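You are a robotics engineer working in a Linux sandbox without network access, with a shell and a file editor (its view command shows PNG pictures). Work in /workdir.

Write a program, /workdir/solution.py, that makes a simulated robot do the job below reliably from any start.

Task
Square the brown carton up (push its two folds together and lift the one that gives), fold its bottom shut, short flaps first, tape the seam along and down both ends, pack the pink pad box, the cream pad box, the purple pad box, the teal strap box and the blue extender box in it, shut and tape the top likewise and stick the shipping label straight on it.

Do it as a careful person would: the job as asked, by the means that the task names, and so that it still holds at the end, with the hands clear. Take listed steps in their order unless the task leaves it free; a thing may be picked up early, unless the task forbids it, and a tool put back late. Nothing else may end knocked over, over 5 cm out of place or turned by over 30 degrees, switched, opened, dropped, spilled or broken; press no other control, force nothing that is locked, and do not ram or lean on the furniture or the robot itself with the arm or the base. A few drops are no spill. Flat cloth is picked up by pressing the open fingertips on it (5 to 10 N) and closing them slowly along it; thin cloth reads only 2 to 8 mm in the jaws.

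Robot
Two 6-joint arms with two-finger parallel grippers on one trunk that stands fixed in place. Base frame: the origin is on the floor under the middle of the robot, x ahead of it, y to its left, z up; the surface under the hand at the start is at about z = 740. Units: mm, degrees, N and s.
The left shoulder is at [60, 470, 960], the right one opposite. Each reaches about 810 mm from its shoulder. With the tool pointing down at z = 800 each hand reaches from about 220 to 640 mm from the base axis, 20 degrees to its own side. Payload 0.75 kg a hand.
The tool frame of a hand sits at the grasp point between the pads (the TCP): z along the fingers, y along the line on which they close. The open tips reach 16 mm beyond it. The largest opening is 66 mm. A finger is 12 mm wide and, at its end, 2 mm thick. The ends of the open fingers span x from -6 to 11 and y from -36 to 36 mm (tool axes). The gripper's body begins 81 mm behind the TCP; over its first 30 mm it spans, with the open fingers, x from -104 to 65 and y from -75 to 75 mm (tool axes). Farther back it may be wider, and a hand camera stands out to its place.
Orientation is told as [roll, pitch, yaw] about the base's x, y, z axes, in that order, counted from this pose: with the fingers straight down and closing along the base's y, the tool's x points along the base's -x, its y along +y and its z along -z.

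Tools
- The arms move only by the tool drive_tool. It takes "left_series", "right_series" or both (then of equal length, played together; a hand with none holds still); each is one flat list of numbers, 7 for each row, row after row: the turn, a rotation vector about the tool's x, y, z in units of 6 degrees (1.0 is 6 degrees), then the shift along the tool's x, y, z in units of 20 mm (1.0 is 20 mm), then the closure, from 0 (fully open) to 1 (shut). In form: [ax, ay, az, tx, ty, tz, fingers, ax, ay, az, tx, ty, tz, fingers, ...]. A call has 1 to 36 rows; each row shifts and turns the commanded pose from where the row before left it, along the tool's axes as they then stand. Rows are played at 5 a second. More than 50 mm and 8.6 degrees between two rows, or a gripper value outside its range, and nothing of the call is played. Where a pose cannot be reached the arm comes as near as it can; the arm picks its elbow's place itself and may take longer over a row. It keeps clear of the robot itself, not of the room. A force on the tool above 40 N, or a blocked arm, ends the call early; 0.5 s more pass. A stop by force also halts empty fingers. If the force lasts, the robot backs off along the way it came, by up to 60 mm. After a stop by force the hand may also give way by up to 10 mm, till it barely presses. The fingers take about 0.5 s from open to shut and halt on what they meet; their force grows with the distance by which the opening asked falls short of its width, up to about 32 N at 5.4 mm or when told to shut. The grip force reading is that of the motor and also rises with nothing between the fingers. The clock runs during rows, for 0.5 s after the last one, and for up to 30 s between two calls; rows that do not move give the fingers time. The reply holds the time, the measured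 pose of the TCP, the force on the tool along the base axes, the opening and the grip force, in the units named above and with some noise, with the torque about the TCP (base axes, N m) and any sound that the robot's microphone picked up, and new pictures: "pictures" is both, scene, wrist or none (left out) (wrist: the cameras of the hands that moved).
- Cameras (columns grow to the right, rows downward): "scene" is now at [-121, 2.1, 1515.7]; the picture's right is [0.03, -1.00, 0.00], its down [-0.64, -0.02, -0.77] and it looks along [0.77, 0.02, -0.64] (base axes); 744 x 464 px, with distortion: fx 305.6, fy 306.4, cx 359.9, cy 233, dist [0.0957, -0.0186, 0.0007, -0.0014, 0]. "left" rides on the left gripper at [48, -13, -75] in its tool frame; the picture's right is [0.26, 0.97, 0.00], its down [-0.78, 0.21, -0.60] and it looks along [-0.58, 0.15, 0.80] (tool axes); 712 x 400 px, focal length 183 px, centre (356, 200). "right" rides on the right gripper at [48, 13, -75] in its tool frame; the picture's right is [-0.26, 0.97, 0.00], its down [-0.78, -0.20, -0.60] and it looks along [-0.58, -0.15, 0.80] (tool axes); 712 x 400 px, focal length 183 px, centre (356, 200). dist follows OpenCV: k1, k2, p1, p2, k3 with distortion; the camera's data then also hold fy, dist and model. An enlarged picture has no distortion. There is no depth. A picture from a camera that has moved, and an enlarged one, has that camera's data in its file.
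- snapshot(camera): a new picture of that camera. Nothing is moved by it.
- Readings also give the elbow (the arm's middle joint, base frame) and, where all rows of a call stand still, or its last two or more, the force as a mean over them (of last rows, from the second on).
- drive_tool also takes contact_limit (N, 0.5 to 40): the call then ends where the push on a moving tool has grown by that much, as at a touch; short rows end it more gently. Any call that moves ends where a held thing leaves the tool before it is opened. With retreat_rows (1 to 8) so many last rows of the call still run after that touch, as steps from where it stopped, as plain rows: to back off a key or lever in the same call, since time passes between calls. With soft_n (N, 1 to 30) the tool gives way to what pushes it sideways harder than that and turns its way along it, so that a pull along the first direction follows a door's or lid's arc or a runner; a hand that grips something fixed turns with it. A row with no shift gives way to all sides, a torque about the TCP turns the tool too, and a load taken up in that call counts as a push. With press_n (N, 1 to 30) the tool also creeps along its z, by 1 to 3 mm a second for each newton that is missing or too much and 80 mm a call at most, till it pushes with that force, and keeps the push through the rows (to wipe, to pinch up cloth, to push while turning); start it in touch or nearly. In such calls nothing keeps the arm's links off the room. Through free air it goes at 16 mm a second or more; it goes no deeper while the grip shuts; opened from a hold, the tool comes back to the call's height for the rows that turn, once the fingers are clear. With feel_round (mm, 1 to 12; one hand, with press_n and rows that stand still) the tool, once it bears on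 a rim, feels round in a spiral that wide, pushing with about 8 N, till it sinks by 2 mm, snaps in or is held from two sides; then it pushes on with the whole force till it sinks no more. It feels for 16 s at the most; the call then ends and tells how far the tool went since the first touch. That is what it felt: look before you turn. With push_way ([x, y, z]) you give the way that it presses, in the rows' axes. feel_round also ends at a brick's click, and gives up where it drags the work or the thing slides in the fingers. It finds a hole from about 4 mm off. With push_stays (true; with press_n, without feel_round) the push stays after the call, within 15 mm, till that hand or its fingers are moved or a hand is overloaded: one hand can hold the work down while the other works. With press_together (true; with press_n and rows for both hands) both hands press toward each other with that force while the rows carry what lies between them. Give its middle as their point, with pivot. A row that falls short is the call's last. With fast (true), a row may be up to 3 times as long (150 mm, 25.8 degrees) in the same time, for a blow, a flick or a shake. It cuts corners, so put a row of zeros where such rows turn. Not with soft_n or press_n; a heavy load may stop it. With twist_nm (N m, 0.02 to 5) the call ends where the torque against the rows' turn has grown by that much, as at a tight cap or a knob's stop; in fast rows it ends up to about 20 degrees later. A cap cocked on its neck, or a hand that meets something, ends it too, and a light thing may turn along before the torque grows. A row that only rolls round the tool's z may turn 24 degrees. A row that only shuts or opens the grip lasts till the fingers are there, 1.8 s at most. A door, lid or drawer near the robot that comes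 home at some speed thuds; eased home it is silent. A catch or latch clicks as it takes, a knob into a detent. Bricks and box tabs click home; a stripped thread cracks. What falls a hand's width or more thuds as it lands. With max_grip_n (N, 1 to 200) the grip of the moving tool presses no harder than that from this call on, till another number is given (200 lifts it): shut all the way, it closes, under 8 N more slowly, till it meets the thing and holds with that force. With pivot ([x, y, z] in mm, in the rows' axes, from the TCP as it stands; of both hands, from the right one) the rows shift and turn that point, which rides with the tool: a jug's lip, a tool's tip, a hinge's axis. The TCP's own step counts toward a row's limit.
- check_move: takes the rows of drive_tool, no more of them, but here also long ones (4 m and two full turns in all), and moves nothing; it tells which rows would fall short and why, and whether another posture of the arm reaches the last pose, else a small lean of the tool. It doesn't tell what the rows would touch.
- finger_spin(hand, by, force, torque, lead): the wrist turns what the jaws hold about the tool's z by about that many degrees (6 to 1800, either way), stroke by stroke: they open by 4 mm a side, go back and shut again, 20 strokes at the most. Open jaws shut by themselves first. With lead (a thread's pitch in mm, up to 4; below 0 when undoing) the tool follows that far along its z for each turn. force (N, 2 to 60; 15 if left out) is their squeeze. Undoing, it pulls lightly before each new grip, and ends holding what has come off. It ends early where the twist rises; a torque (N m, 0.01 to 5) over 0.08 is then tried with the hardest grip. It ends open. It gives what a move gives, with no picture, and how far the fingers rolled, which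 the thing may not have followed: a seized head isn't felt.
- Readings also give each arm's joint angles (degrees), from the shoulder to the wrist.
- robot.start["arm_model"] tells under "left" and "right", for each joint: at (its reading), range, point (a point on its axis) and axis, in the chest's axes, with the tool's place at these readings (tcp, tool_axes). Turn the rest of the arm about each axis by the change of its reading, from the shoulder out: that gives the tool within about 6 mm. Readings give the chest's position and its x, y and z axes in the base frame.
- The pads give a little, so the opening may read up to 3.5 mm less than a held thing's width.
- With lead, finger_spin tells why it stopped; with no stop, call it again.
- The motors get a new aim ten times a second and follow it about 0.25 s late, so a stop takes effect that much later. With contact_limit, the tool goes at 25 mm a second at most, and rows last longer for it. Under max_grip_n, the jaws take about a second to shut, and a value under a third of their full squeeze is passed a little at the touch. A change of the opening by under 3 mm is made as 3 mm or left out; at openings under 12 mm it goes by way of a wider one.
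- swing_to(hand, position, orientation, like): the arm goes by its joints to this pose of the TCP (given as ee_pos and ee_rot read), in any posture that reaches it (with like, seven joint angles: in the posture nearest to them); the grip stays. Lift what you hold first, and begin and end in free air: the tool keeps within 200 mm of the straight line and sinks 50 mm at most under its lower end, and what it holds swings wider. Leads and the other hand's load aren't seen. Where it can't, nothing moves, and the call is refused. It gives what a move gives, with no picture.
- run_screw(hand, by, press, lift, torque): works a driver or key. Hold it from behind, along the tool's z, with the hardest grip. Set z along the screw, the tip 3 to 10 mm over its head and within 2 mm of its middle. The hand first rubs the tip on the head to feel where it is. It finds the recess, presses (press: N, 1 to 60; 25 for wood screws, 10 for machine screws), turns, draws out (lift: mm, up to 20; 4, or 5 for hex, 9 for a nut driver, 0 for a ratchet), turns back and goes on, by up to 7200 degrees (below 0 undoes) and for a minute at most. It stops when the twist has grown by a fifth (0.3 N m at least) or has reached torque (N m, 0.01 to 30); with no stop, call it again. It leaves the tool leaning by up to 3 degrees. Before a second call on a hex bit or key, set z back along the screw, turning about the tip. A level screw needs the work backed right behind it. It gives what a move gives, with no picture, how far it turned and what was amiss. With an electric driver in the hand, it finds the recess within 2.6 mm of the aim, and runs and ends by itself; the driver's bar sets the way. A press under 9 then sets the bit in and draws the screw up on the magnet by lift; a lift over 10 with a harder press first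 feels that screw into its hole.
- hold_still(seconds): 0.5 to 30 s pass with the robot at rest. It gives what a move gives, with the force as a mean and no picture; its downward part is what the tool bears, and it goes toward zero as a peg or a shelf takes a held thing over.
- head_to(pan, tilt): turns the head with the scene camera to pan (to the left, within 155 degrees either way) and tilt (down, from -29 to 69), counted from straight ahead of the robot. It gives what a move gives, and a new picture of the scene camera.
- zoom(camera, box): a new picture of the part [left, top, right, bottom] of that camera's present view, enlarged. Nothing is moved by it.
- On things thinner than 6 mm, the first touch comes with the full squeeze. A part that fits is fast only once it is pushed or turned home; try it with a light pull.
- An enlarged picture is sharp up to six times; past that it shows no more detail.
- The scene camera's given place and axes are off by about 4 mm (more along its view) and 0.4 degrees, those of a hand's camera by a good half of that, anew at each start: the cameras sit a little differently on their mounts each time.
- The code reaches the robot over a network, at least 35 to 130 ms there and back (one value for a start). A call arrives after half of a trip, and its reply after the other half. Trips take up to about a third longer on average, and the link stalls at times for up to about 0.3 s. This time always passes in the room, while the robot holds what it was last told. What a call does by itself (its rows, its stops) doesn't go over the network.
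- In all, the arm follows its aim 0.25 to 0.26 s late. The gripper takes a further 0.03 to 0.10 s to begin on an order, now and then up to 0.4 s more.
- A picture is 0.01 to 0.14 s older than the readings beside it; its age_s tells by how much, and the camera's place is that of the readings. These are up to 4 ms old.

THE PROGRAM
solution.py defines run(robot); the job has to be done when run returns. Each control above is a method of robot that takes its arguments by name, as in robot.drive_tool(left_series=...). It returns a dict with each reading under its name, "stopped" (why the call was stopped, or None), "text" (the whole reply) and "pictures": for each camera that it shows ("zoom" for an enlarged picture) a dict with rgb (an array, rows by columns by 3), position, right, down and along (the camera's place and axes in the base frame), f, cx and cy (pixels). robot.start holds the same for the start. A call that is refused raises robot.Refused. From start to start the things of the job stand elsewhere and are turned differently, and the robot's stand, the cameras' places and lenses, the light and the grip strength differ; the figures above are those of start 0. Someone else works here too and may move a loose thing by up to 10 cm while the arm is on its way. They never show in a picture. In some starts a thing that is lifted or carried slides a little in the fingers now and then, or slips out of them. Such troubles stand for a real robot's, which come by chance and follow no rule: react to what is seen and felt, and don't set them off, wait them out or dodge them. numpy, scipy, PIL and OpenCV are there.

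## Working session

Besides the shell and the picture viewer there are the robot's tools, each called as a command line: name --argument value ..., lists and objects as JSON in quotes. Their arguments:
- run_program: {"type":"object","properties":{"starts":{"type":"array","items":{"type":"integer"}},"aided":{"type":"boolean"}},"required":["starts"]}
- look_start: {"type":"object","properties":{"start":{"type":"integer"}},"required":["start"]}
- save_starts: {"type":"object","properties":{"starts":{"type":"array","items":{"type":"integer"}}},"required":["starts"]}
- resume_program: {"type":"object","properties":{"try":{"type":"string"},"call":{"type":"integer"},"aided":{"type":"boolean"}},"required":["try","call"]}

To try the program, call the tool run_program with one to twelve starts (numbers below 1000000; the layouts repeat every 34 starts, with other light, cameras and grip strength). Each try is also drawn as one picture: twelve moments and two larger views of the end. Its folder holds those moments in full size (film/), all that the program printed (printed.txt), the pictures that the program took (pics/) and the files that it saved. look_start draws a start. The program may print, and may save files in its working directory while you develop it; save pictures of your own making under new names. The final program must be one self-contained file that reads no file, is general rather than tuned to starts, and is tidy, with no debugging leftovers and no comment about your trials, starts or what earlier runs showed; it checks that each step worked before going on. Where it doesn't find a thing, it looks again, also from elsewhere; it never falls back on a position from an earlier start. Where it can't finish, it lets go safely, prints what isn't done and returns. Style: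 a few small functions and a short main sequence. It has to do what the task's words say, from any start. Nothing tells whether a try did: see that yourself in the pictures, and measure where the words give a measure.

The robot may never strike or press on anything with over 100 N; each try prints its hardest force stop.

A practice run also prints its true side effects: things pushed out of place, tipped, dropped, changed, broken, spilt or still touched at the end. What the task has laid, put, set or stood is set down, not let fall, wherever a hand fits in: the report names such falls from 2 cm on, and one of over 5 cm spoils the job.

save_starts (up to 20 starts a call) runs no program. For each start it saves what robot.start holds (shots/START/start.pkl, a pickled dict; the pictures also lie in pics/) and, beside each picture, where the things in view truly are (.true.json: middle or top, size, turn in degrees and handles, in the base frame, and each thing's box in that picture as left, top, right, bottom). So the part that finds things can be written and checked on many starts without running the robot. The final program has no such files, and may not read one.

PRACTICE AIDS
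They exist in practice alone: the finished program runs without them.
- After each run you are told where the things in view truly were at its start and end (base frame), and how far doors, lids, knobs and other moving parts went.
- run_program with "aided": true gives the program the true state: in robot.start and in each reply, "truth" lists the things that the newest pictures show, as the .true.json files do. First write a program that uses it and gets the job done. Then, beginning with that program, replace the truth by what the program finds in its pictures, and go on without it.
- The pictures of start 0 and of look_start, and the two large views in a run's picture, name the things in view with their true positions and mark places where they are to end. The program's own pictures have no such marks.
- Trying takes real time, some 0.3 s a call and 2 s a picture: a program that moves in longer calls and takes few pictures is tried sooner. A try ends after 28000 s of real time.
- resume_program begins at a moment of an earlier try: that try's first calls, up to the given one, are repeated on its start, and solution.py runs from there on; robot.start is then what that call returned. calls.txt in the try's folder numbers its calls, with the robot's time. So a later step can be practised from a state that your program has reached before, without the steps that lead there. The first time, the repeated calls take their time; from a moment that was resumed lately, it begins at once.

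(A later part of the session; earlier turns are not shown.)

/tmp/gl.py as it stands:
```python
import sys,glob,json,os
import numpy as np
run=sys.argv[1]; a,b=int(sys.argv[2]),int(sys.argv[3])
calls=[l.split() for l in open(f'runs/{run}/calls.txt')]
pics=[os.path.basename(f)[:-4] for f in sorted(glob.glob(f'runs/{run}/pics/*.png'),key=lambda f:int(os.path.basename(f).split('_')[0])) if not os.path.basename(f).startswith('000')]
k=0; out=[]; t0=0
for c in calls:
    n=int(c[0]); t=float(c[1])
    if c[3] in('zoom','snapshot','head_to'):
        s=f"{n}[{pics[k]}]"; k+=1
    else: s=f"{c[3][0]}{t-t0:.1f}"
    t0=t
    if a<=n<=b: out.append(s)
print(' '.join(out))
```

```bash
cd /workdir; sed -n 1,31p dev/steps.py; sed -n 286,347p dev/steps.py; sed -n 449,532p dev/steps.py; sed -n 699,752p dev/steps.py
```

```text
# ---------------------------------------------------------------- handling the carton

def still_there(rig, name):
    """Looks once more just before a thing is touched, and fails if it now shows up elsewhere."""
    place = rig.places[name]
    seen, quality = locate(rig.zoom(surroundings(name, place, 110), margin=0), name, place, 110)
    if quality > SURE and apart(seen, place) > 10:
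        raise Failed(f"the {name} has been moved")


def look_closely(rig, arm, name, place, within, solids=None):
    """Where a hand's camera sees a thing that should be so near this place. It may be dazzled, so a later attempt does without it."""
    seen, quality = locate(rig.snap(arm.hand), name, place, 25, 8, solids)
    note("  seen", place, seen, thing(rig, name))
    if quality < SURE and rig.attempt:
        return place
    if quality < SURE or apart(seen, place) > within:
        raise Failed(f"the {name} is not seen in its place")
    return seen


def tips(arm):
    return arm.pose[0] + 16 * arm.pose[1][:, 2]


def both(rig, *poses):
    """The ways of both arms through poses that are given as functions of the hand."""
    return {arm: [pose(hand) for pose in poses] for hand, arm in rig.arms.items()}



def held_gun(arm, grip):
    """The pose of the gun in this hand."""
    p, R = arm.pose
    return p - R @ grip[1].T @ grip[0], R @ grip[1].T


def measure_grip(rig, grip):
    """How the gun truly sits in the right hand. It may have slid along its handle and swung about the pads."""
    def slipped(v):
        return grip[0] + v[:3], grip[1] @ spin(v[3:])

    if not 12 < rig.right.width < 30:
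        raise Failed("the tape gun is not in the hand")
    shape = lambda v: moved(whole_gun(), *held_gun(rig.right, slipped(v)))
    target = Target(rig.zoom(np.vstack(shape(np.zeros(6))), margin=0.25), "tape")
    found = []
    for slide, _, pivot in sorted(block((0, -14, -28, 12), (0,), (0, 8, -8, 18, 30, 45)), key=norm):
        values, (match,) = fit([target], shape, vec(slide, 0, 0, 0, pivot, 0), [4, 2, 2, 2, 8, 4], (45, 30, 15, 8, 4))
        found.append((match, values))
        if match > 0.55:
            break
    match, values = max(found, key=lambda trial: trial[0])
    note(f"  grip {values} {match:.2f} n {len(found)}", gunlog(rig, grip=slipped(values)))
    return slipped(values) if match > 0.3 else grip


def over_gun(rig, pose, *closure):
    """Brings the right hand to just over a pose at the tape gun. Returns where that is.

    Where the wrist would come nearly straight on the way down, it is bent over first, unless the wall is too near for that.
    """
    right, over = rig.right, raised(pose, 36)
    if ease("right", [right.goal, pose], right.flipped) > 4 or pose[0][1] < -530:
        rig.go(right, (*raised(pose, 70), *closure), over, step=15)
    else:
        over = rising("right", pose, True)[1]
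        rig.enter({right: [(*over, *closure)]}, flips=(True,))
    rig.settle(right)
    return over


def take_gun(rig):
    """Picks up the tape gun by its handle. Returns how it sits in the hand."""
    right, place = rig.right, find(rig, "tape gun", free=("right",))
    p, R = on_gun(place)
    rig.enter({right: [(p - 170 * R[:, 2], R, OPEN)]}, flips=(False,))
    place = look_closely(rig, right, "tape gun", place, 25)
    pose = on_gun(place)
    over = over_gun(rig, pose, opening(46))
    rig.show("  over gun", right)
    rig.go(right, pose, step=8)
    rig.settle(right)
    note("  at gun", gunlog(rig))
    rig.take(right, on_gun(place, GUN_HUNG))
    rig.gun_home = place if rig.gun_home is None else rig.gun_home
    rig.go(right, over, step=5)
    rig.leave(right)
    rig.swing(right, *raised(pose, 260), (False, True))
    return measure_grip(rig, GUN_GRIP)



def run_tape(rig, side, grip):
    """Lays one strip of tape up the right end, along the seam and down the left end."""
    tape_right_end(rig, *follow(rig, side), grip)
    grip, seam = measure_grip(rig, grip), follow(rig, side)
    roll_gun(rig, *seam, grip, (105, 18, 12), (103, 9, 12), (101, 3, 12), (98, -2, 12))
    grip = tape_along(rig, *seam, grip, 75, 50)
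    hold_beyond_seam(rig, *seam)
    seam = follow(rig, side)
    tape_left_end(rig, *seam, tape_along(rig, *seam, grip, 23, -3, -29, -55, -81, -108))


def taped(view, rim, R, xs, zs):
    """Whether the seam is of a warmer colour than the card beside it at all these places."""
    warm = lambda *ys: view.sample(tints(view.colour)[1], view.project(rim + block(xs, ys, zs) @ R.T))
    note("  warm", view.camera, np.round([warm(-7, 7).min(), warm(-7, 7).max(), np.median(warm(-50, 50))], 2).astype(str))
    return warm(-7, 7).min() > np.median(warm(-50, 50)) + 0.25


def is_taped(rig, side):
    """Looks at the seam from above, and at each end from the hand on that side."""
    rim, R = find_rim(rig, side, "shut")
    whole = taped(rig.zoom(rim + block((-LONG, LONG), (-55, 55), (0,)) @ R.T), rim, R, range(-110, 111, 20), (3.5,))
    for arm, end in (rig.left, -1), (rig.right, 1):
        wall, eye = rim + R @ vec(end * LONG, 0, -25), rim + R @ vec(end * (LONG + 100), -20, 100)
        rig.swing(arm, eye, aim(wall - eye, -end * R[:, 1]), (False, True))
        rig.grip(arm, OPEN)
        whole &= taped(rig.snap(arm.hand), rim, R, (end * LONG,), (-10, -22, -32))
        park(rig, arm.hand)
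    return whole


def put_gun(rig, place):
    """Lays the tape gun down at this place."""
    right, pose = rig.right, on_gun(place, GUN_HUNG)
    rig.enter({right: [raised(pose, 220)]}, flips=(False,))
    pose = on_gun(place, measure_grip(rig, GUN_HUNG))
    over = over_gun(rig, pose)
    rig.go(right, raised(pose, -3), step=5)
    note("  down", gunlog(rig), thing(rig, "tape gun"))
    rig.release(right, 46)
    rig.go(right, over, step=12)
    park(rig, "right")
    find(rig, "tape gun", place, 60, free=("right",))


def tape_seam(rig, side):
    """Takes the gun and tapes the seam that the left hand holds shut."""
    rim, R = follow(rig, side)
    grip = take_gun(rig)
    rig.enter({rig.right: stroke(rim, R, grip)})
    run_tape(rig, side, measure_grip(rig, grip))


def close(rig, side):
    """Folds and tapes one side. Until the top is done, the gun is laid where it is out of the way."""
    state = keep_in_reach(rig, side)
    if state == "shut" and is_taped(rig, side):
        return
    if state == "open":
        fold_flaps(rig, side)
    else:
        fold_again(rig, *find_rim(rig, side, state))
    ck("held_" + side)
    if strayed(rig, side):
        raise Failed("the carton has strayed")
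    attempt(rig, tape_seam, side, hands=("right",), tries=3)
    rig.bear(rig.left, 0)
    park(rig, "left")
    put_gun(rig, rig.gun_home if side == "top" else vec(480, min(rig.gun_home[1], -560), 5))
    if not is_taped(rig, side):
        raise Failed("the tape does not stick all along")


def return_gun(rig):
    """Sees to it that the tape gun lies where it lay at first."""
    astray = lambda: apart(find(rig, "tape gun"), rig.gun_home) > 35
    if astray():
        take_gun(rig)
        put_gun(rig, rig.gun_home)
        if astray():
            raise Failed("the tape gun is not in its place")

# ---------------------------------------------------------------- the job

def set_down(rig, arm):
    """Puts what a hand holds back where it was taken; if the way there is barred, by way of the parking place."""
    for trial in range(8):
        with suppress(Failed):
            if arm.source is not None and arm.width > 10:
                if trial % 4 == 3:
                    park(rig, arm.hand)
                if arm.width < 27 and trial < 5:
                    return put_gun(rig, rig.places["tape gun"])
                rig.enter({arm: [raised(arm.source, 60), arm.source]})
                rig.go(arm, arm.source, step=6)
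            return


def let_go(rig, hands=HANDS):
    """Takes the hands away, after setting down what they hold."""
    for arm in map(rig.arms.get, hands):
        arm.load = 0
        set_down(rig, arm)
        for back in (15, 10):
            with suppress(Failed):
                rig.release(arm, min(66, arm.width + 10))
                rig.go(arm, raised((arm.pose[0] - back * arm.pose[1][:, 2], arm.pose[1]), 20), step=10)
    for hand in hands * 2:
        with suppress(Failed):
            park(rig, hand)


def attempt(rig, step, *args, hands=HANDS, tries=8):
    """Does a step; where it fails, lets go and begins it again."""
    for rig.attempt in range(tries):
        try:
            return step(rig, *args)
        except Exception as failure:
            print(f"{step.__name__}: {failure}")
            note("FAILED", step.__name__, failure if isinstance(failure, Failed) else __import__("traceback").format_exc(), state(rig)); rig.show("  where"); rig.snap("scene")
            let_go(rig, hands)
    raise Failed(f"{step.__name__} did not work")


JOB = [(calibrate,), (survey,), (square_up,), (turn_bottom_up,), (close, "bottom"), (lay_on_side,), (stand_upright,),
       *((pack, name) for name in GOODS), (close, "top"), (stick_label,), (press_label,), (return_gun,)]


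def run(robot):
    rig = Rig(robot)
    for done, step in enumerate(JOB):
        try:
            attempt(rig, *step)
        except Failed as failure:
            print(f"Stopped, as {failure}. Not done:", ", ".join(" ".join([step.__name__, *args]) for step, *args in JOB[done:]))
            return
```

```bash
cd /workdir; cat dev/vision.py
```

```text
TINTS = {"grey": (0, 0), "card": (0.55, 0.06), "tape": (1.3, 0.15), "red": (1.1, -0.5), "board": (-0.13, 0.12),
         "pink": (0.18, -0.17), "rose": (0.05, -0.11), "cream": (0.13, 0.03), "purple": (-0.16, -0.24),
         "teal": (-0.47, 0.19), "blue": (-0.6, -0.04)}
KINDRED = {"card": ("tape",), "pink": ("rose",), "red": ("pink",), "tape": ("card", "red", "pink")}


class Target:
    """How a kind of thing stands out in a picture: where it is, where it may be hidden, and a signal for its edges."""

    def __init__(self, view, kind):
        self.view = view
        light, warm, green = tints(view.colour)
        names = np.array(list(TINTS))[np.argmin([(warm - w)**2 + 3 * (green - g)**2 for w, g in TINTS.values()], axis=0)]
        pale = np.isin(names, ("grey", "cream"))
        hidden = (light < 0.2) | np.isin(names, list(GOODS) if kind == "board" else [])
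        if kind == "white":
            mask, signal, hidden = pale & (light > 0.7), view.colour[..., 2], hidden & False
        elif kind == "black":
            mask, signal, hidden = hidden, -light, hidden & False
        else:
            mask = np.isin(names, [kind, *KINDRED.get(kind, ())])
            signal = np.mean(view.colour, -1) * (np.dstack([warm, green]) @ (unit(TINTS[kind] * vec(1, 3))))
            if kind == "cream":
                lit = (pale & (light > 0.85)).astype(np.float32)
                glare = pale & (light * cv2.blur(lit, (240, 240)) > 1.07 * cv2.blur(light * lit, (240, 240)))
                mask, signal = mask | glare, np.where(glare, 0.15, signal)
        self.layers = np.dstack([mask & ~hidden, hidden, signal]).astype(np.float32)


def search(target, solids, guess, radius, turns):
    """The place within radius of the guess, at one of these turns, whose outline best covers the thing. With a score up to 1."""
    view, level = target.view, TABLE + np.vstack(solids)[:, 2].mean()
    size = np.linalg.norm(np.vstack(solids), axis=1).max() * 1.3 + 30
    cell = max(2.5, size / 45, radius / 90)
    half, small = int((radius + size) / cell), int(size / cell)
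    grid = np.stack(np.meshgrid(*[np.arange(-half, half + 1) * cell] * 2), -1)
    points = np.dstack([grid + guess[:2], np.full(grid.shape[:2], level)])
    mask, hidden, _ = np.moveaxis(view.sample(target.layers, view.project(points).reshape(grid.shape)), -1, 0)
    seen = np.nan_to_num(2 * mask + hidden - 1)
    best = -1.0, guess
    for yaw in guess[2] + np.array(turns):
        cover = np.zeros((2 * small + 1,) * 2, np.float32)
        for solid in placed(solids, *guess[:2], yaw):
            shadow = view.eye[:2] + (solid - view.eye)[:, :2] * (level - view.eye[2]) / (solid[:, 2:] - view.eye[2])
            cv2.fillConvexPoly(cover, cv2.convexHull(np.round((shadow - guess[:2]) / cell + small).astype(np.int32)), 1)
        ring = cv2.dilate(cover, np.ones((7, 7), np.uint8)) - cover
        score = cv2.filter2D(seen, -1, cover / cover.sum() - ring / max(ring.sum(), 1)) / 2 - (np.linalg.norm(grid, axis=-1) > radius)
        at = np.unravel_index(score.argmax(), score.shape)
        if score[at] > best[0]:
            best = score[at], vec(*(guess[:2] + grid[at]), yaw)
    return best[1], best[0]


def outline(view, solids, spacing=7):
    """Points on the outline of some convex solids, as blends of two corners, with outward normals."""
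    corners, first = np.vstack(solids), np.cumsum([0] + [len(s) for s in solids])
    pixels = np.clip(view.project(corners), -3000, 3000)
    cover = np.zeros(view.rgb.shape[:2], np.uint8)
    rows = []
    for a, b in zip(first, first[1:]):
        hull = a + cv2.convexHull(pixels[a:b].astype(np.float32), returnPoints=False)[:, 0]
        cv2.fillConvexPoly(cover, np.round(pixels[hull] * 16).astype(np.int32), 1, shift=4)
        for i, j in zip(hull, np.roll(hull, -1)):
            side = pixels[j] - pixels[i]
            count = int(min(norm(side), 1500) / spacing)
            rows += [(i, j, (k + 0.5) / count, side[1] / norm(side), -side[0] / norm(side)) for k in range(count)]
    rows = np.reshape(rows, (-1, 5))
    blend = np.zeros((len(rows), len(corners)))
    blend[np.arange(len(rows)), rows[:, 0].astype(int)] = 1 - rows[:, 2]
    blend[np.arange(len(rows)), rows[:, 1].astype(int)] = rows[:, 2]
    if not len(rows):
        return blend, rows[:, 3:]
    beyond = view.project(blend @ corners)[:, None] + rows[:, None, 3:] * vec(2, 5)[:, None]
    free = view.sample(cover.astype(np.float32), beyond).max(1) < 0.5
    return blend[free], rows[free, 3:]


def find_edges(target, solids, reach):
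    """Matches the solids' outline with the thing's edges in the picture, within reach pixels."""
    blend, normals = outline(target.view, solids)
    if not len(blend):
        return blend, normals, normals, 0
    pixels = target.view.project(blend @ np.vstack(solids))
    steps = np.arange(-reach - 4, reach + 4.1, 0.5)
    mask, hidden, signal = np.moveaxis(target.view.sample(target.layers, pixels[:, None] + normals[:, None] * steps[:, None]), -1, 0)
    fall = np.nan_to_num(signal[:, 6:-10] - signal[:, 10:-6])
    plain = (mask[:, :-16] > 0.5) & (mask[:, 16:] < 0.5) & (hidden[:, 16:] < 0.5)
    score = np.where(plain, fall, 0) / (1 + (steps[8:-8] / reach) ** 2)
    best = score[:, 1:-1].argmax(1) + 1
    a, b, c = (fall[np.arange(len(best)), best + k] for k in (-1, 0, 1))
    offset = steps[8 + best] + 0.25 * np.clip((a - c) / np.minimum(a - 2 * b + c, -1e-6), -2, 2)
    good = score.max(1) > 0.02
    in_sight = good | (hidden[:, len(steps) // 2 + 8] < 0.5)
    return blend[good], normals[good], (pixels + normals * offset[:, None])[good], in_sight.sum()


def fit(targets, shape, start, spread, reaches=(25, 12, 6, 4), prepare=None, expected=None):
    """Adjusts the parameters of shape (a list of convex solids) till its outline lies on the edges seen.

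    spread tells how far each may be from what is expected. Returns them, and the share of the
    outline in sight that then matches, for each picture.
    """
    values, spread = np.array(start, float), np.array(spread, float)
    expected = values.copy() if expected is None else expected

    def misses(values):
        if prepare:
            prepare(values)
        corners = np.vstack(shape(values))
        return [((t.view.project(blend @ corners) - seen) * normals).sum(1) for t, (blend, normals, seen, _) in zip(targets, edges)]

    for reach in reaches:
        if prepare:
            prepare(values)
        edges = [find_edges(t, shape(values), reach) for t in targets]
        for _ in range(3):
            miss = np.concatenate(misses(values))
            slopes = np.column_stack([(np.concatenate(misses(values + d)) - miss) * 100 for d in np.diag(spread / 100)])
            scale = reach / 5
            weight = 0.3 / (scale**2 + miss**2)
            values += spread * np.linalg.solve((slopes.T * weight) @ slopes + np.eye(len(values)),
                                               -(slopes.T * weight) @ miss - (values - expected) / spread)
    return values, [(np.abs(m) < 2.5).sum() / max(e[3], 12) for m, e in zip(misses(values), edges)]


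# ---------------------------------------------------------------- the things

LONG, WIDE, DEEP, FLAP = 123.5, 88.5, 50.5, 86.5  # the carton's outer half sizes, and a flap's length
UNDER = {"bottom": FLAP, "top": 3.5}  # how high its walls are off the table with this side up
GOODS = {"pink": (105, 52, 38), "cream": (105, 52, 38), "purple": (105, 52, 38), "teal": (75, 45, 32), "blue": (75, 45, 32)}
BOXES = {**GOODS, **{f"tipped {name}": (length, height, width) for name, (length, width, height) in GOODS.items()}}
BOARD, LABEL = (350, 170, 8), (114, 76, 1)
GUN_LEVEL, LABEL_LEVEL = 29.0, 74.0  # above the table
ROLLER = vec(104, -60, 0)  # the tape gun's roller, from the middle of the roll


def moved(solids, p, R=np.eye(3)):
    return [solid @ R.T + p for solid in solids]


def placed(solids, x, y, yaw, z=TABLE):
    return moved(solids, vec(x, y, z), turn(Z, yaw))


def frame(place, z=TABLE):
    return vec(*place[:2], z), turn(Z, place[2])


def block(xs, ys, zs):
    return np.array([(x, y, z) for x in xs for y in ys for z in zs], float)


def cuboid(length, width, height, foot=0.0):
    return [block((-length / 2, length / 2), (-width / 2, width / 2), (foot, foot + height))]


def arc(x, y, radius, angles, zs=(-22, 26)):
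    return np.array([(x + radius * cos(a), y + radius * sin(a), z) for a in angles for z in zs])


def gun_parts():
    """The tape gun's red core and handle, from the middle of its roll, with x along the handle to the nose."""
    handle = np.vstack([block((-187, -59), (-37, -17), (-15, 13)), block((-189, -57), (-34.5, -19.5), (-17, 15))])
    return [arc(0, 0, 36, range(0, 360, 15), (26,)), handle]


def whole_gun():
    """The same with the roll and the tape that runs from it round the roller."""
    roller = arc(*ROLLER[:2], 13, range(206, 341, 15))
    return [arc(0, 0, 54, range(0, 360, 15)), gun_parts()[1], np.vstack([arc(0, 0, 54, [26]), roller[:2]]), roller]


def flat_carton():
    """The upper faces of the flat carton. x runs from fold to fold, the raised one ahead."""
    def sheet(x0, x1, half, z0, z1):
        return np.array([(x, y, z) for x, z in ((x0, z0), (x1, z1)) for y in (-half, half)], float)
    return [sheet(-206, -35, 47, 7.5, 13.5), sheet(-202.5, -38, 133.5, 7.5, 13.5), sheet(-35, 206, 51, 13.5, 13.5),
            sheet(-32, 202.5, 137, 13.5, 13.5), sheet(-202.5, 32, 137, 3.5, 3.5), sheet(38, 202.5, 133.5, 3.5, 9.5)]


def carton(under, over):
    """The squared carton on the table, from below the middle of its walls, with flaps that stand out by so much below and above."""
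    def ring(inset, low, high):
        return np.vstack([block((inset - 120, 120 - inset), (-WIDE, WIDE), (low, high)),
                          block((-LONG, LONG), (inset - 85, 85 - inset), (low + 4, high - 4))])
    return [ring(0, under, under + 2 * DEEP), ring(3.5, 0, under + 2 * DEEP + over)]


def long_flaps(under, *angles):
    """The near long flap, and the far one, turned in by these angles."""
    hinge, flap = vec(0, 3.5 - WIDE, under + 2 * DEEP), block((3.5 - LONG, LONG - 3.5), (-3.5, 0), (0, FLAP))
    return [(flap @ turn(X, angle) + hinge) * vec(1, side, 1) for angle, side in zip(angles, (1, -1))]


def lying_carton(angle=90.0, far=FLAP):
    """The carton as a tube on its side, with its end walls raised by angle."""
    def laid(x, y, z):
        inner = np.clip(y, -85, 85)
        return x + inner * cos(angle), z - FLAP - DEEP, 3.5 + (inner + 85) * sin(angle) + y - inner
    return [np.column_stack(laid(*solid.T)) for solid in carton(FLAP, far)]


SURE = 1.1  # how well a shape has to fit a picture
SHAPES = {  # how each thing is seen
    "flat carton": ("card", flat_carton()),
    "lying carton": ("card", lying_carton()),
    "lying taped carton": ("card", lying_carton(far=3.5)),
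    **{f"carton with its {side} {state}": ("card", solids) for side, under in UNDER.items() for state, solids in (
        ("open", carton(under, FLAP)), ("ajar", carton(under, 3.5) + long_flaps(under, 22)),
        ("loose", carton(under, 3.5) + long_flaps(under, 51, 51)), ("shut", carton(under, 1)))},
    "tape gun": ("red", moved(gun_parts(), GUN_LEVEL * Z)),
    "roller": ("black", None),
    "goods board": ("board", cuboid(*BOARD)),
    "label": ("white", cuboid(*LABEL, LABEL_LEVEL)),
    "stuck label": ("white", cuboid(*LABEL, UNDER["top"] + 2 * DEEP + 1)),
    **{name: (name.split()[-1], cuboid(*size, 4)) for name, size in BOXES.items()}}
FACES = {"carton with its bottom shut": "taped", "lying taped carton": "plain", "carton with its top open": "hollow"}


def locate(view, name, guess, radius, turns=40, solids=None):
    """The place (x, y, heading) within radius of a guess where a thing best fits one picture, and how well: up to 2."""
    target, solids = Target(view, SHAPES[name][0]), solids or SHAPES[name][1]
    place, score = search(target, solids, guess, radius, np.arange(-turns, turns + 1, 8))
    place, score = search(target, solids, place, 25, np.arange(-6, 7, 2))
    scale = view.focal[0] / norm(view.eye - frame(place)[0])
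    fits = [fit([target], lambda v: placed(solids, *v), start, [8, 8, 5], np.ceil(scale * vec(10, 5, 2) + 2)) for start in (place, guess)]
    place, (match,) = max(fits, key=lambda found: found[1])
    note(f"  locate {name} {view.camera} {place} score {score:.2f} match {match:.2f}")
    return place, score + match * (score > 0.4)


def surroundings(name, guess, radius):
    corners = np.vstack(placed(SHAPES[name][1], *guess))
    return np.vstack([corners + radius * way for way in (X, -X, Y, -Y)])


def find(rig, name, guess=None, radius=110, turns=40, free=HANDS):
    """Finds a thing with the scene camera; failing that, farther afield with the free hands parked, then with their cameras."""
    guess = np.array(rig.places[name] if guess is None else guess, float)

    def views():
        yield rig.zoom(surroundings(name, guess, radius), margin=0), radius, turns
        park(rig, *free)
        yield rig.zoom(surroundings(name, guess, radius + 80), margin=0), radius + 80, min(88, turns + 24)
        for arm in map(rig.arms.get, free):
            for pose in [pose for pose in survey_poses(arm, frame(guess, TABLE + 120)[0]) if slack(arm.hand, *pose) > 10][:2]:
                rig.swing(arm, *pose)
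                view = rig.snap(arm.hand)
                park(rig, arm.hand)
                yield view, radius + 40, turns

    for view, *scope in views():
        place, quality = locate(view, name, guess, *scope)
        if quality > SURE:
            rig.places[name] = place
            return place
    raise Failed(f"the {name} was not found")


def find_box(rig, colour):
    """Finds the box of this colour. Returns its name, which tells whether it has been tipped onto its side."""
    names = colour, f"tipped {colour}"
    former = next(name for name in names if name in rig.places)
    view = rig.zoom(surroundings(colour, rig.places[former], 110), margin=0)
    upright, tipped = (locate(view, name, rig.places[former], 110, 88)[1] for name in names)
    name = names[int(tipped > max(upright, SURE) + 0.3)]
    rig.places[name] = rig.places.pop(former)
    find(rig, name, turns=88)
    return name


def is_packed(rig, colour):
    """Whether this colour shows in the carton's opening. More of cream is asked for, as pale card is much like it."""
    view = rig.zoom(surroundings("carton with its top open", rig.places["carton"], 110), margin=0)
    top, R = frame(rig.places["carton"], TABLE + UNDER["top"] + 2 * DEEP + FLAP)
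    pixels = view.project(top + block(range(-112, 113, 4), range(-76, 77, 4), (0,)) @ R.T)
    note("  inside", colour, view.sample(Target(view, colour).layers[..., 0], pixels).mean())
    return view.sample(Target(view, colour).layers[..., 0], pixels).mean() > (0.03 if colour == "cream" else 0.001)


def upper_face(view, place):
    """How the upper side of the carton looks."""
    top, R = frame(place, TABLE + 2 * DEEP + FLAP)
    pixels = view.project(top + block(range(-90, 91, 15), range(-60, 61, 10), (0,)) @ R.T)
    light, warm, _ = (view.sample(tint, pixels) for tint in tints(view.colour))
    return "hollow" if np.median(light) < 0.7 else "taped" if np.percentile(warm, 90) > np.median(warm) + 0.35 else "plain"


def recognise(rig, names, guess, radius=110):
    """Which of these shapes the carton has now. Those with the same outline are told apart by their upper sides."""
    park(rig, *HANDS)
    view = rig.zoom(np.vstack([surroundings(name, guess, radius) for name in names]), margin=0)
    found = {name: locate(view, name, guess, radius) for name in names}
    alike = set(names) <= set(FACES)
    name = max(found, key=lambda name: found[name][1] + (alike and FACES[name] == upper_face(view, found[name][0])))
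    if found[name][1] > SURE:
        rig.places["carton"] = found[name][0]
    return name


def find_opened(rig, guess):
    """The place of the carton that lies on its side, and the angle to which its end walls have risen."""
    target = Target(rig.zoom(np.vstack(placed(cuboid(620, 400, 180), *guess)), margin=0), "card")
    trials = [(*search(target, lying_carton(angle), guess, 160, range(-20, 21, 10)), angle) for angle in (2, 15, 30, 50, 70, 90, 110)]
    place, score, angle = max(trials, key=lambda trial: trial[1])
    values, (match,) = fit([target], lambda v: placed(lying_carton(v[3]), *v[:3]), [*place, angle], [15, 15, 6, 12], (25, 15, 8, 4))
    note(f"  opened {values} score {score:.2f} match {match:.2f} | {state(rig)}")
    if score + match < 0.9:
        raise Failed("the carton was not found")
    return values[:3], values[3]


def table_edge(view):
    """The x at which the bright table begins."""
    xs = np.arange(130, 380, 4)
    light = view.sample(tints(view.colour)[0], view.project(block(xs, range(-450, 300, 10), (TABLE,))).reshape(len(xs), -1, 2))
    return xs[np.cumsum(np.nansum(np.sign(light - 0.62), axis=1)).argmin()] + 2.0


def apart(a, b):
    """How far the ends of a thing have moved between two places."""
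    return norm((a - b)[:2]) + 1.5 * abs(wrap(a[2] - b[2]))


# ---------------------------------------------------------------- calibration

def park(rig, *hands):
    rig.leave(*map(rig.arms.get, hands))
    for arm in map(rig.arms.get, hands):
        side = np.sign(SHOULDER[arm.hand][1])
        if norm(arm.pose[0] - vec(220, 400 * side, 1100)) > 15:
            rig.swing(arm, vec(220, 400 * side, 1100), turn(Z, -20 * side) @ DOWN)


def survey_poses(arm, middle):
    """Four unlike postures from which a hand's camera sees a place."""
    out = (middle - SHOULDER[arm.hand]) * vec(1, 1, 0)
    ahead, side = unit(out), np.cross(Z, unit(out))
    for back, aside, height, twist in ((30, 0, 270, 0), (50, 120, 240, 50), (140, 0, 340, 0), (50, -110, 240, -50)):
        p = middle - (back + 0.85 * max(0, norm(out) - 560)) * ahead + aside * side + height * Z
        yield p, aim(middle - p, side) @ turn(Z, twist) @ turn(Y, 10)


def calibrate(rig):
    """Finds the joints' zero errors and the cameras' mounting errors from many views of the flat carton."""
    park(rig, *HANDS)
    rig.look_ahead()
    place = find(rig, "flat carton", (440, -150, -90), 230)
    targets = [Target(rig.zoom(np.vstack(placed(flat_carton(), *place))), "card")]
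    for arm in rig.arms.values():
        for pose in survey_poses(arm, frame(place)[0]):
            rig.swing(arm, *pose)
            targets.append(Target(rig.snap(arm.hand), "card"))
        park(rig, arm.hand)
    if apart(place, find(rig, "flat carton")) > 8:
        raise Failed("the flat carton has been moved")
    parts = {"scene": slice(3, 9), "left": slice(9, 24), "right": slice(24, 39)}

    def prepare(values):
        for t in targets:
            t.view.place(values[parts[t.view.camera]])

    arm_spread = [2, 0.5, 0.5, 3, 2, 3, 2.5, 2.5, 1.5, 0.25, 0.25, 0.25, 2, 2, 2]
    values, match = fit(targets, lambda v: placed(flat_carton(), *v[:3]), [*place] + [0] * 36,
                        [20, 20, 3, 0.4, 0.4, 0.4, 4, 4, 6] + 2 * arm_spread, (45, 30, 20, 12, 6, 4, 3), prepare)
    note(f"  calibrate {np.round(match, 2).tolist()} {values}")
    if np.mean(match) < 0.6:
        raise Failed("the cameras' pictures do not agree")
    rig.scene_errors, rig.left.errors, rig.right.errors = (values[part] for part in parts.values())
    for arm in rig.arms.values():
        arm.goal = arm.pose


def survey(rig):
    """Finds all the things of the job."""
    rig.edge = table_edge(rig.snap("scene"))
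    x, y, _ = find(rig, "flat carton")
    board = find(rig, "goods board", (x, y + 360, 0), 170)
    for name in GOODS:
        find(rig, name, board, 190, 88)
    find(rig, "tape gun", (x + 40, y - 300, 0), 190, 48)
    find(rig, "label", (x + 220, y - 130, 0), 160, 48)
```

```bash
cd /workdir; sed -n 1,26p dev/plan.py; sed -n 94,117p dev/plan.py; sed -n 143,232p dev/plan.py
```

```text
# ---------------------------------------------------------------- poses of the hands

HAND = np.vstack([block((-6, 8), (-36, 36), (16,)), block((-15, 15), (-44, 44), (-20,)), block((-30, 30), (-58, 58), (-55,)),
                  block((-35, 35), (-75, -38, 0, 38, 75), (-81, -105)), block((65,), (-27, 0, 27), (-63, -92)),
                  block((-104,), (-23, 23), (-100, -138)), block((-35, 35), (-35, 35), (-150, -200))])  # its corners, fingers open
TIPPED = 14.0
HOLD = 16.0  # the newtons with which the left hand keeps the carton in place
SLIDE = 95.0  # how far the carton is taken away from the goods while its walls rise
CREEP = vec(-9, -7, -4.5)  # how the carton gives way while its flaps are folded
SLOTS = {"pink": (62, 7), "cream": (0, 4), "purple": (-62, 7), "teal": (31, 45), "blue": (-31, 45)}  # along the carton, and above the table
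LEANS = [(along, across) for across in (0, 12, -12, 22, -22) for along in (20, 30, 10, 40)]  # of a hand on a box, the best first
GUN_GRIP = vec(-76, -27, -2), aim(vec(sin(34), 0, -cos(34)), Y)  # the hand, from the middle of the tape gun's roll
GUN_HUNG = GUN_GRIP[0], turn(Y, -6) @ GUN_GRIP[1]  # the same, once the gun has sagged in the jaws


def tip(p, R, *closure):
    """The pose that puts the fingertips at p."""
    return (p - 16 * R[:, 2], R, *closure)


def raised(pose, by):
    return (pose[0] + by * Z, *pose[1:])




def on_gun(place, grip=GUN_GRIP):
    """The hand on the handle of the tape gun that lies at this place."""
    middle, R = frame(place, TABLE + GUN_LEVEL)
    return middle + R @ grip[0], R @ grip[1]


def gun_on(rim, R, along, height, lean, grip):
    """The hand's pose when the gun's roller is at this place over the seam and its handle leans to the left by lean.

    A handle that leans far is also tipped toward the robot, which keeps the hand within easy reach.
    """
    axes = R @ turn(X, np.interp(lean, [25, 46], [0, TIPPED])) @ turn(Y, -lean) @ np.column_stack([-Z, X, -Y])
    return rim + R @ vec(along, 0, height) + axes @ (grip[0] - ROLLER), axes @ grip[1]


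def stroke(rim, R, grip):
    """The corners of the hand's way when it tapes."""
    stops = (LONG + 30, 40, 20), (LONG + 25, -28, 9), (LONG - 4, 22, 14), (-100, 12, 12), (-LONG - 24, 2, 47), (-LONG, -28, 52)
    poses = [gun_on(rim, R, *at, grip) for at in stops]
    return [*poses[:2], gun_on(rim, R, LONG, -28, 9, (grip[0], grip[1] @ turn(Z, 20))), *poses[2:]]



# ---------------------------------------------------------------- choosing places

STAND = 182.0  # the x at which the robot's own base plate ends
BULK = {"stand": [block((0, STAND + 10), (-700, 700), (40, 103))], "goods board": cuboid(*BOARD),
        "label": [block((-57, 80), (-70, 70), (0, 75))],
        "tape gun": [block((-54, 54), (-22, 22), (0, 58)), block((-38, 38), (-38, 38), (0, 58)), block((-22, 22), (-54, 54), (0, 58)),
                     block((-190, -40), (-38, -16), (0, 46)), block((40, 117), (-73, -25), (0, 58))],
        **{name: cuboid(*size, 8) for name, size in BOXES.items()}}


def room(points, bulks):
    """The least distance from some points to some blocks, each given with its place."""
    least = np.inf
    for solids, place in bulks:
        origin, R = frame(place)
        local = (points - origin) @ R
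        for solid in solids:
            outside = np.maximum(solid.min(0) - local, local - solid.max(0))
            least = min(least, (np.linalg.norm(np.maximum(outside, 0), axis=1) + np.minimum(outside.max(1), 0)).min())
    return least


def in_the_way(rig, *but):
    return [(BULK[name], place) for name, place in {**rig.places, "stand": vec(0, 0, 0)}.items() if name in BULK and name not in but]


def corners_of(*poses, fingers=66):
    hand = HAND - (HAND[:, 2:] > -60) * np.sign(HAND) * vec(0, 33 - fingers / 2, 0)
    return np.vstack([hand @ pose[1].T + pose[0] for pose in poses])


def footprint(place, half_length, half_width):
    xs, ys = np.linspace(-half_length, half_length, 13), np.linspace(-half_width, half_width, 9)
    return placed([np.vstack([block(xs, ys[[0, -1]], (4,)), block(xs[[0, -1]], ys, (4,))])], *place)[0]


def best(candidates, margins, enough=np.inf):
    """The candidate whose least margin is the greatest, or the first one with enough of it."""
    found = -np.inf, None
    for candidate in candidates:
        least = np.inf
        for margin in margins(candidate):
            least = min(least, margin)
            if least <= found[0]:
                break
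        else:
            found = least, candidate
            if least >= enough:
                break
    note(f"  best {found[0]:.0f} {found[1]}")
    return found[1]


def squaring_place(rig, flat):
    """The nearest place from which both hands get at the flat carton's folds, with the left arm stiff against the push."""
    def margins(place):
        lefts, right = [behind_fold(place, 0), behind_fold(place, 76, SLIDE, 10), behind_fold(place, 90, SLIDE, 10)], at_fold(place, 2, -13)
        yield 52 - heading(lefts[0][0] - SHOULDER["left"]) + place[2]
        yield comfort("left", lefts) * 0.7
        yield footprint(place, 140, DEEP)[:, 0].min() - rig.edge + 8
        yield footprint(place, 206, 137)[:, 0].min() - STAND
        yield room(corners_of(*lefts, fingers=0), in_the_way(rig)) + 3
        yield room(corners_of(right, fingers=0), in_the_way(rig))
        yield room(footprint(place, 206, 137), in_the_way(rig)) + 3
        yield room(footprint((flat + place) / 2, 206, 137), in_the_way(rig)) + 10

    turns = np.arange(0, max(1, -78 - flat[2]), 7)
    shifts = sorted(block(range(-60, 61, 10), range(-100, 21, 20), turns), key=lambda shift: norm(shift * vec(1, 1, 2)))
    return best([flat + turn(Z, flat[2]) @ shift for shift in shifts], margins, 8)


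def gun_margins(place, height, gun):
    """How far the carton is from the tape gun, and from the hand that takes it."""
    yield room(footprint(place, LONG, WIDE), [(BULK["tape gun"], gun)]) / 2
    yield room(corners_of(on_gun(gun), fingers=45), [(cuboid(2 * LONG, 2 * WIDE, height), place)]) / 2


def taping_margins(rig, place, height):
    """How well the hands can hold and tape a carton of this height, and fetch the gun past it."""
    rim, R = frame(place, TABLE + height)
    on_table = np.sort((rim + block((-LONG, LONG), (-WIDE,), (0,)) @ R.T)[:, 0]) - rig.edge
    yield min((on_table[0] + 50) / 2, on_table[1] / 2.5)
    yield comfort("right", stroke(rim, R, GUN_HUNG))
    yield inverse("right", *stroke(rim, R, GUN_HUNG)[-2])[2] - 35
    yield comfort("left", [beyond_seam(rim, R)])
    yield from gun_margins(place, height, rig.places["tape gun"])


def closing_margins(rig, place, height):
```

```bash
cd /workdir; sed -n 33,52p dev/steps.py; cat dev/dbg.py | head -112; cat dev/e131.py; cat /tmp/w1.py | head -30; ls runs/112_start167/pics | tail -8; ls runs/112_start168/pics | tail -4
```

```text
def slide_flat_carton(rig):
    """Slides the flat carton under the fingertips to where both hands get at its folds."""
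    on = lambda place, up: lambda hand: on_flat(hand, place, up)
    flat = find(rig, "flat carton")
    goal = squaring_place(rig, flat)
    for _ in range(3):
        if apart(flat, goal) < 9:
            break
        rig.enter(both(rig, on(flat, 40), on(goal, 0)))
        still_there(rig, "flat carton")
        rig.move(both(rig, *(on(place, -5) for place in np.linspace(flat, goal, 6))), step=10)
        rig.show("  slid " + state(rig))
        rig.settle(rig.left, rig.right, within=3, ways=vec(1, 1, 0, 0, 0, 0))
        rig.show("  slid " + state(rig))
        rig.left.trim = rig.right.trim = np.zeros(6)
        rig.move(both(rig, on(goal, -5), on(goal, 50)), step=15)
        park(rig, *HANDS)
        flat = find(rig, "flat carton")
    return flat



import json, time, pickle, traceback, os
np.set_printoptions(precision=1,suppress=True,linewidth=200)
G=None
def note(*a):
    with open('log.txt','a') as f: print(f"[{G.n if G else 0}]",*a,file=f)
class DRig(Rig):
    def __init__(s,robot):
        s.n=0; s.truth={}; s.seen=[]; s.reply=robot.start; s.took(robot.start); super().__init__(robot)
    def took(s,r):
        if 'truth' in r: s.seen=[t['name'] for t in r['truth']]
        for t in r.get('truth',[]): s.truth[t['name']]=t
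    def call(s,name,**kw):
        s.n+=1
        try: r=super().call(name,**kw)
        except Failed as e:
            s.n-=1; note('REFUSED',name,str(e)[:300]); raise
        s.took(r)
        if name in('zoom','snapshot'):
            with open('at.pkl','ab') as f: pickle.dump((s.n,{h:(a.read,a.joints,a.width) for h,a in s.arms.items()},dict(s.places),{k:s.truth[k] for k in s.seen}),f)
        if 'left_ee_pos' in r:
            s.reply=r
            if name in('drive_tool','hold_still','swing_to') and not r['stopped']:
                with open('kp.txt','a') as f:
                    for h,a in s.arms.items():
                        if h+'_series' in kw or kw.get('hand')==h: print(h,name,*np.round(np.r_[inverse(h,*a.told,a.flipped),inverse(h,*a.read,a.flipped),a.force,r[h+'_torque']],3).tolist(),s.n,file=f)
            extra=[l[:260] for l in r['text'].split('\n') if not l.startswith(('clock','left_','right_','chest','head pan','stops so far','left joints','right joints'))]
            if extra and name!='head_to': note('  !',name,extra)
        return r
    def show(s,tag,*arms):
        note(f"{tag}",*[f"{a.hand[0].upper()} p{a.pose[0]} e{a.pose[0]-a.goal[0]} er{rotvec(a.pose[1]@a.goal[1].T)} F{a.force.round()} w{a.width}" for a in arms or s.arms.values()])
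    def peek(s,P,half=250):
        return s.zoom([P+half*d for d in (Y,-Y)],margin=0)
def state(g):
    T=g.truth; c=T.get('brown carton',{})
    return ' '.join(map(str,['C' if 'brown carton' in g.seen else 'C(old)',c.get('centre'),c.get('yaw'),'tilt',c.get('tilt'),*[f"{n[13:].replace(' flap','').replace('bottom','b').replace('top','t').replace(' ','.')}={T[n]['now']:.0f}" for n in sorted(g.seen) if 'now' in T[n] and (abs(T[n]['now'])>3 or 'wall' in n)]]))
def thing(g,key):
    key=key.replace("tipped ","")
    return ' '.join(('' if n in g.seen else 'OLD ')+f"{t['centre']} yaw {t.get('yaw')} tilt {t.get('tilt')}" for n,t in g.truth.items() if key in n)
def savepic(name,rgb): cv2.imwrite(name,np.ascontiguousarray(rgb[:,:,::-1]))
def ck(name,**st):
    g=G
    while os.path.exists(f'ck_{name}.pkl'): name+='+'
    d={k:v for k,v in g.__dict__.items() if k not in('robot','arms','left','right','scene','reply')}
    d['reply']={k:v for k,v in g.reply.items() if k!='pictures'}
    d['_arms']={h:dict(a.__dict__) for h,a in g.arms.items()}
    d['_scene']={k:v for k,v in g.scene.__dict__.items() if k not in('rgb','colour')}; d['_shape']=g.scene.rgb.shape
    pickle.dump((d,st),open(f'ck_{name}.pkl','wb')); open(f'ck_{name}.txt','w').write(f"{g.n} {g.reply['clock']}")
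    note(f"CK {name} t={g.reply['clock']}",state(g))
def restore(robot):
    import base64,zlib
    d,st=pickle.loads(zlib.decompress(base64.b64decode(CK[min(CK,key=lambda t:abs(t-robot.start["clock"]))])))
    g=DRig.__new__(DRig); DRig.__init__(g,robot); arms=g.arms; g.__dict__.update(d)
    for h in HANDS: arms[h].__dict__.update(d['_arms'][h])
    g.scene=View.__new__(View); g.scene.__dict__.update(d['_scene']); g.scene.rgb=np.zeros(d['_shape'],np.uint8)
    return g,st
def run(robot):
    global G
    G,st=restore(robot) if CK else (DRig(robot),{})
    env=globals(); env.update(st); env.update(g=G,rig=G,robot=robot)
    try: exec(CODE,env)
    except Exception as e:
        note('EXC',traceback.format_exc()[-900:]); print('EXC',repr(e)[:200]); G.show('at exc'); note(state(G))
        try: G.snap('scene')
        except Exception: pass

def R_yaw(R,yaw): return heading(R[:,0])+wrap(yaw-heading(R[:,0]),180)
def gunlog(g,rim=None,R=None,grip=None):
    if 'red tape gun' not in g.truth: return f'w {g.right.width} F {norm(g.right.force):.0f} miss {g.right.miss[:3]@R if rim is not None else 0}'
    A=g.right; T=g.truth['red tape gun']; O,ax=held_gun(A,grip or GUN_GRIP)
    c,h=np.array(T['centre']),np.array(T['handles'][0]); d=unit(c-h); n=unit(np.cross(d,ax[:,1])); a=turn(n,-10.6)@d; b=np.cross(n,a)
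    s=f"pivot {np.degrees(np.arcsin(a@ax[:,2])):.1f} O-err {ax.T@(c+37*a+8.5*b-O)} w {A.width} {'' if 'red tape gun' in g.seen else 'OLD'}"
    if rim is None: return s
    C=g.truth['brown carton']; RT=turn(Z,R_yaw(R,C['yaw'])); cc=np.array(C['centre'],float)
    rimT=cc+RT[:,1]*86.75*np.sign((rim-cc)@RT[:,1]); rimT[2]=rim[2]
    lean=np.degrees(np.arctan2(a@R[:,0],-a[2])); tilt=np.degrees(np.arcsin(a@R[:,1]))
    u=unit(Z-(Z@d)*d); v=np.cross(d,u); k=np.clip(cos(T['tilt'])/u[2],-1,1); zz=max((k*u+s_*np.sqrt(1-k*k)*v for s_ in(1,-1)),key=lambda z:z@ax[:,2]); axis=np.degrees(np.arcsin(RT.T@zz))[::2].round()
    return f"w {A.width} l {lean:.0f} t {tilt:.0f} ax {axis} m {(A.miss[:3]@R).round()} true {(RT.T@(c+141*a-51.5*b-rimT)).round()} mine {(R.T@(O+ax@ROLLER-rim)).round()} F {norm(A.force):.0f}"
def away(g,rim,R,grip):
    p,Q=gun_on(rim,R,-LONG-45,-30,40,grip); g.go(g.right,(p,Q),gun_on(rim,R,-LONG-45,70,30,grip),gun_on(rim,R,LONG,110,10,grip),step=15)
def inspect(g,rim,R):
    g.shift(g.left,70*Z); w=rim+R@vec(-LONG,0,-25); p=w+R@vec(-120,0,70)
    g.swing(g.left,p,aim(w-p,R[:,1])@turn(Y,20),(False,True)); v=g.snap('left')
    g.zoom([w+R@vec(0,a,b) for a in(-90,90) for b in(-60,50)],v)


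def job(g,first=0,last=99):
    names=[(a[0] if a else f.__name__) for f,*a in JOB]
    first=names.index(first) if isinstance(first,str) else first; last=names.index(last) if isinstance(last,str) else last
    for name,step in list(zip(names,JOB))[first:last+1]:
        attempt(g,*step); ck(name)
        if name in('blue','press_label'): g.peek(frame(g.places['carton'])[0]+100*Z,190)
    note('JOB END')
def inspect_r(g,rim,R):
    w=rim+R@vec(LONG,0,-25); p=w+R@vec(90,-30,130)
    g.swing(g.right,p,aim(w-p,-R[:,1])@turn(Y,20),(False,True)); v=g.snap('right')
    g.zoom([w+R@vec(0,a,b) for a in(-90,90) for b in(-60,50)],v)

def TEST(rig,name): return LEANS if rig.attempt or name=='purple' else LEANS[4:12] if name=='cream' else LEANS[12:]

def onto(self, pixels, z):
    """The points at height z that these pixels show."""
    xy = seen = (np.reshape(pixels, (-1, 2)) - self.centre) / self.focal
    for _ in range(6):
        r2 = (xy**2).sum(1, keepdims=True)
        xy = seen / (1 + self.dist[0] * r2 + self.dist[1] * r2**2)
    rays = np.c_[xy, np.ones(len(xy))] @ self.axes.T
    return self.eye + rays * (z - self.eye[2]) / np.minimum(rays[:, 2:], -1e-3)

View.onto=onto
for a in g.arms.values():
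    a.update(robot.start); a.rest(); a.closure=opening(min(66,a.width))
g.n=839; g.attempt=1
stick_label(g); ck('stick_label'); job(g,'press_label')
exec(open('/workdir/dev/off.py').read())
def rawview(run,pic):
    g=Rig(Fake(0)); wide=sorted(glob.glob(f'runs/{run}/pics/*_scene.png'))[1]
    g.white['scene']=white_of(cv2.imread(wide)[:,:,::-1])
    j=json.load(open(f'runs/{run}/pics/{pic}.json')); j['rgb']=cv2.imread(f'runs/{run}/pics/{pic}.png')[:,:,::-1].copy()
    return View(g,'scene',j)
if __name__=='__main__':
  ims=[]
  for s in (167,168,171,172):
    run=f'112_start{s}'; wide=os.path.basename(sorted(glob.glob(f'runs/{run}/pics/*_scene.png'))[-1])[:-4]
    v=rawview(run,wide); xs=np.arange(900,150,-2.5); ys=np.arange(-250,-1050,-2.5)
    im=np.nan_to_num(v.sample(v.rgb.astype(np.float32),v.project(block(xs,ys,(TABLE,))).reshape(len(xs),-1,2))).astype(np.uint8)[:,:,::-1].copy()
    for y in range(-300,-1001,-100): cv2.putText(im,str(-y//100),(int((-250-y)/2.5)-4,295),0,.4,(0,255,255)); im[270:280,int((-250-y)/2.5)]=(0,255,255)
    ims.append(im)
  z=[cv2.resize(cv2.imread(f),(640,400)) for f in (sorted(glob.glob('runs/112_start167/pics/*zoom.png'),key=lambda f:int(os.path.basename(f).split('_')[0]))[-1],'runs/112_start168/pics/795_zoom.png')]
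  cv2.imwrite('view/a.png',np.vstack([np.hstack(ims),np.hstack(z)]))
980_zoom.json
980_zoom.png
981_zoom.json
981_zoom.png
982_zoom.json
982_zoom.png
992_zoom.json
992_zoom.png
991_right.json
991_right.png
995_right.json
995_right.png
```

View /workdir/runs/112_start168/pics/795_zoom.png

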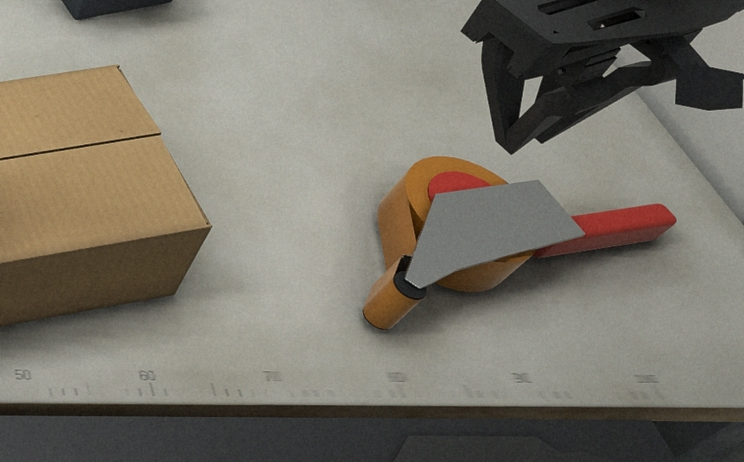

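```bash
cd /workdir; cp -r dev dev_ctx18; cat dev/off.py | head -20; cat dev/ed.py; for s in 167 168 171; do python3 /tmp/gl.py 112_start$s 700 1100 | grep -i zoom | awk '{print $1,$NF}' | tr '\n' ' ' | cut -c1-900; echo; done; ls runs/105_start94/pics | grep zoom.png | tail -3
```

```text
"""offline helpers: exec(open('/workdir/dev/off.py').read())"""
import os,pickle,json,glob
for p in ('core','vision','plan'): exec(open(f'/workdir/dev/{p}.py').read())
np.set_printoptions(precision=1,suppress=True,linewidth=200)
note=print
class Fake:
    def __init__(s,n): s.start=pickle.load(open(f'/workdir/shots/{n}/start.pkl','rb'))
def startview(n,cam='scene'):
    r=Fake(n); g=Rig(r); return g,View(g,cam,r.start['pictures'][cam])
LAY=json.load(open('/workdir/dev/layouts.json')); LAY=[LAY[str(i)] for i in range(34)]
exec(open('/workdir/dev/clear.py').read())
class FakeRig:
    def __init__(s,n): s.edge=json.load(open('/workdir/dev/lay2.json'))[n]['edge']; s.places={k:np.array(v,float) for k,v in json.load(open('/workdir/dev/lay2.json'))[n]['places'].items()}

def state(g): return ''
def loadview(run,pic,ck='cal',ckrun=None):
    d=pickle.load(open(f'/workdir/runs/{ckrun or run}/ck_{ck}.pkl','rb'))[0]
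    g=Rig(Fake(0)); g.scene_errors=d['scene_errors']; g.white=d['white']; g.places=d['places']; g.edge=d['edge']
    j=json.load(open(f'/workdir/runs/{run}/pics/{pic}.json')); j['rgb']=cv2.imread(f'/workdir/runs/{run}/pics/{pic}.png')[:,:,::-1].copy()
    return g,j
C,V,P,S,D=['/workdir/dev/%s.py'%x for x in('core','vision','plan','steps','dbg')]
def sub(f,a,b):
    s=open(f).read(); assert s.count(a)==1,(f,s.count(a),a); open(f,'w').write(s.replace(a,b))
def redef(f,name,new):
    "replace top-level def name (up to the next top-level statement) by new"
    import re
    s=open(f).read(); m=re.search(r'^def '+name+r'\(.*?(?=^\S)',s+'\nX',re.S|re.M); assert m,name
    m2=re.compile(r'^\S',re.M).search(s+'\nX',m.start()+1); open(f,'w').write(s[:m.start()]+(new.strip('\n')+'\n\n\n' if new.strip() else '')+s[m2.start():])
d2.0 d1.4 

d1.8 s1.4 

d2.1 s1.4 

990_zoom.png
991_zoom.png
992_zoom.png
```

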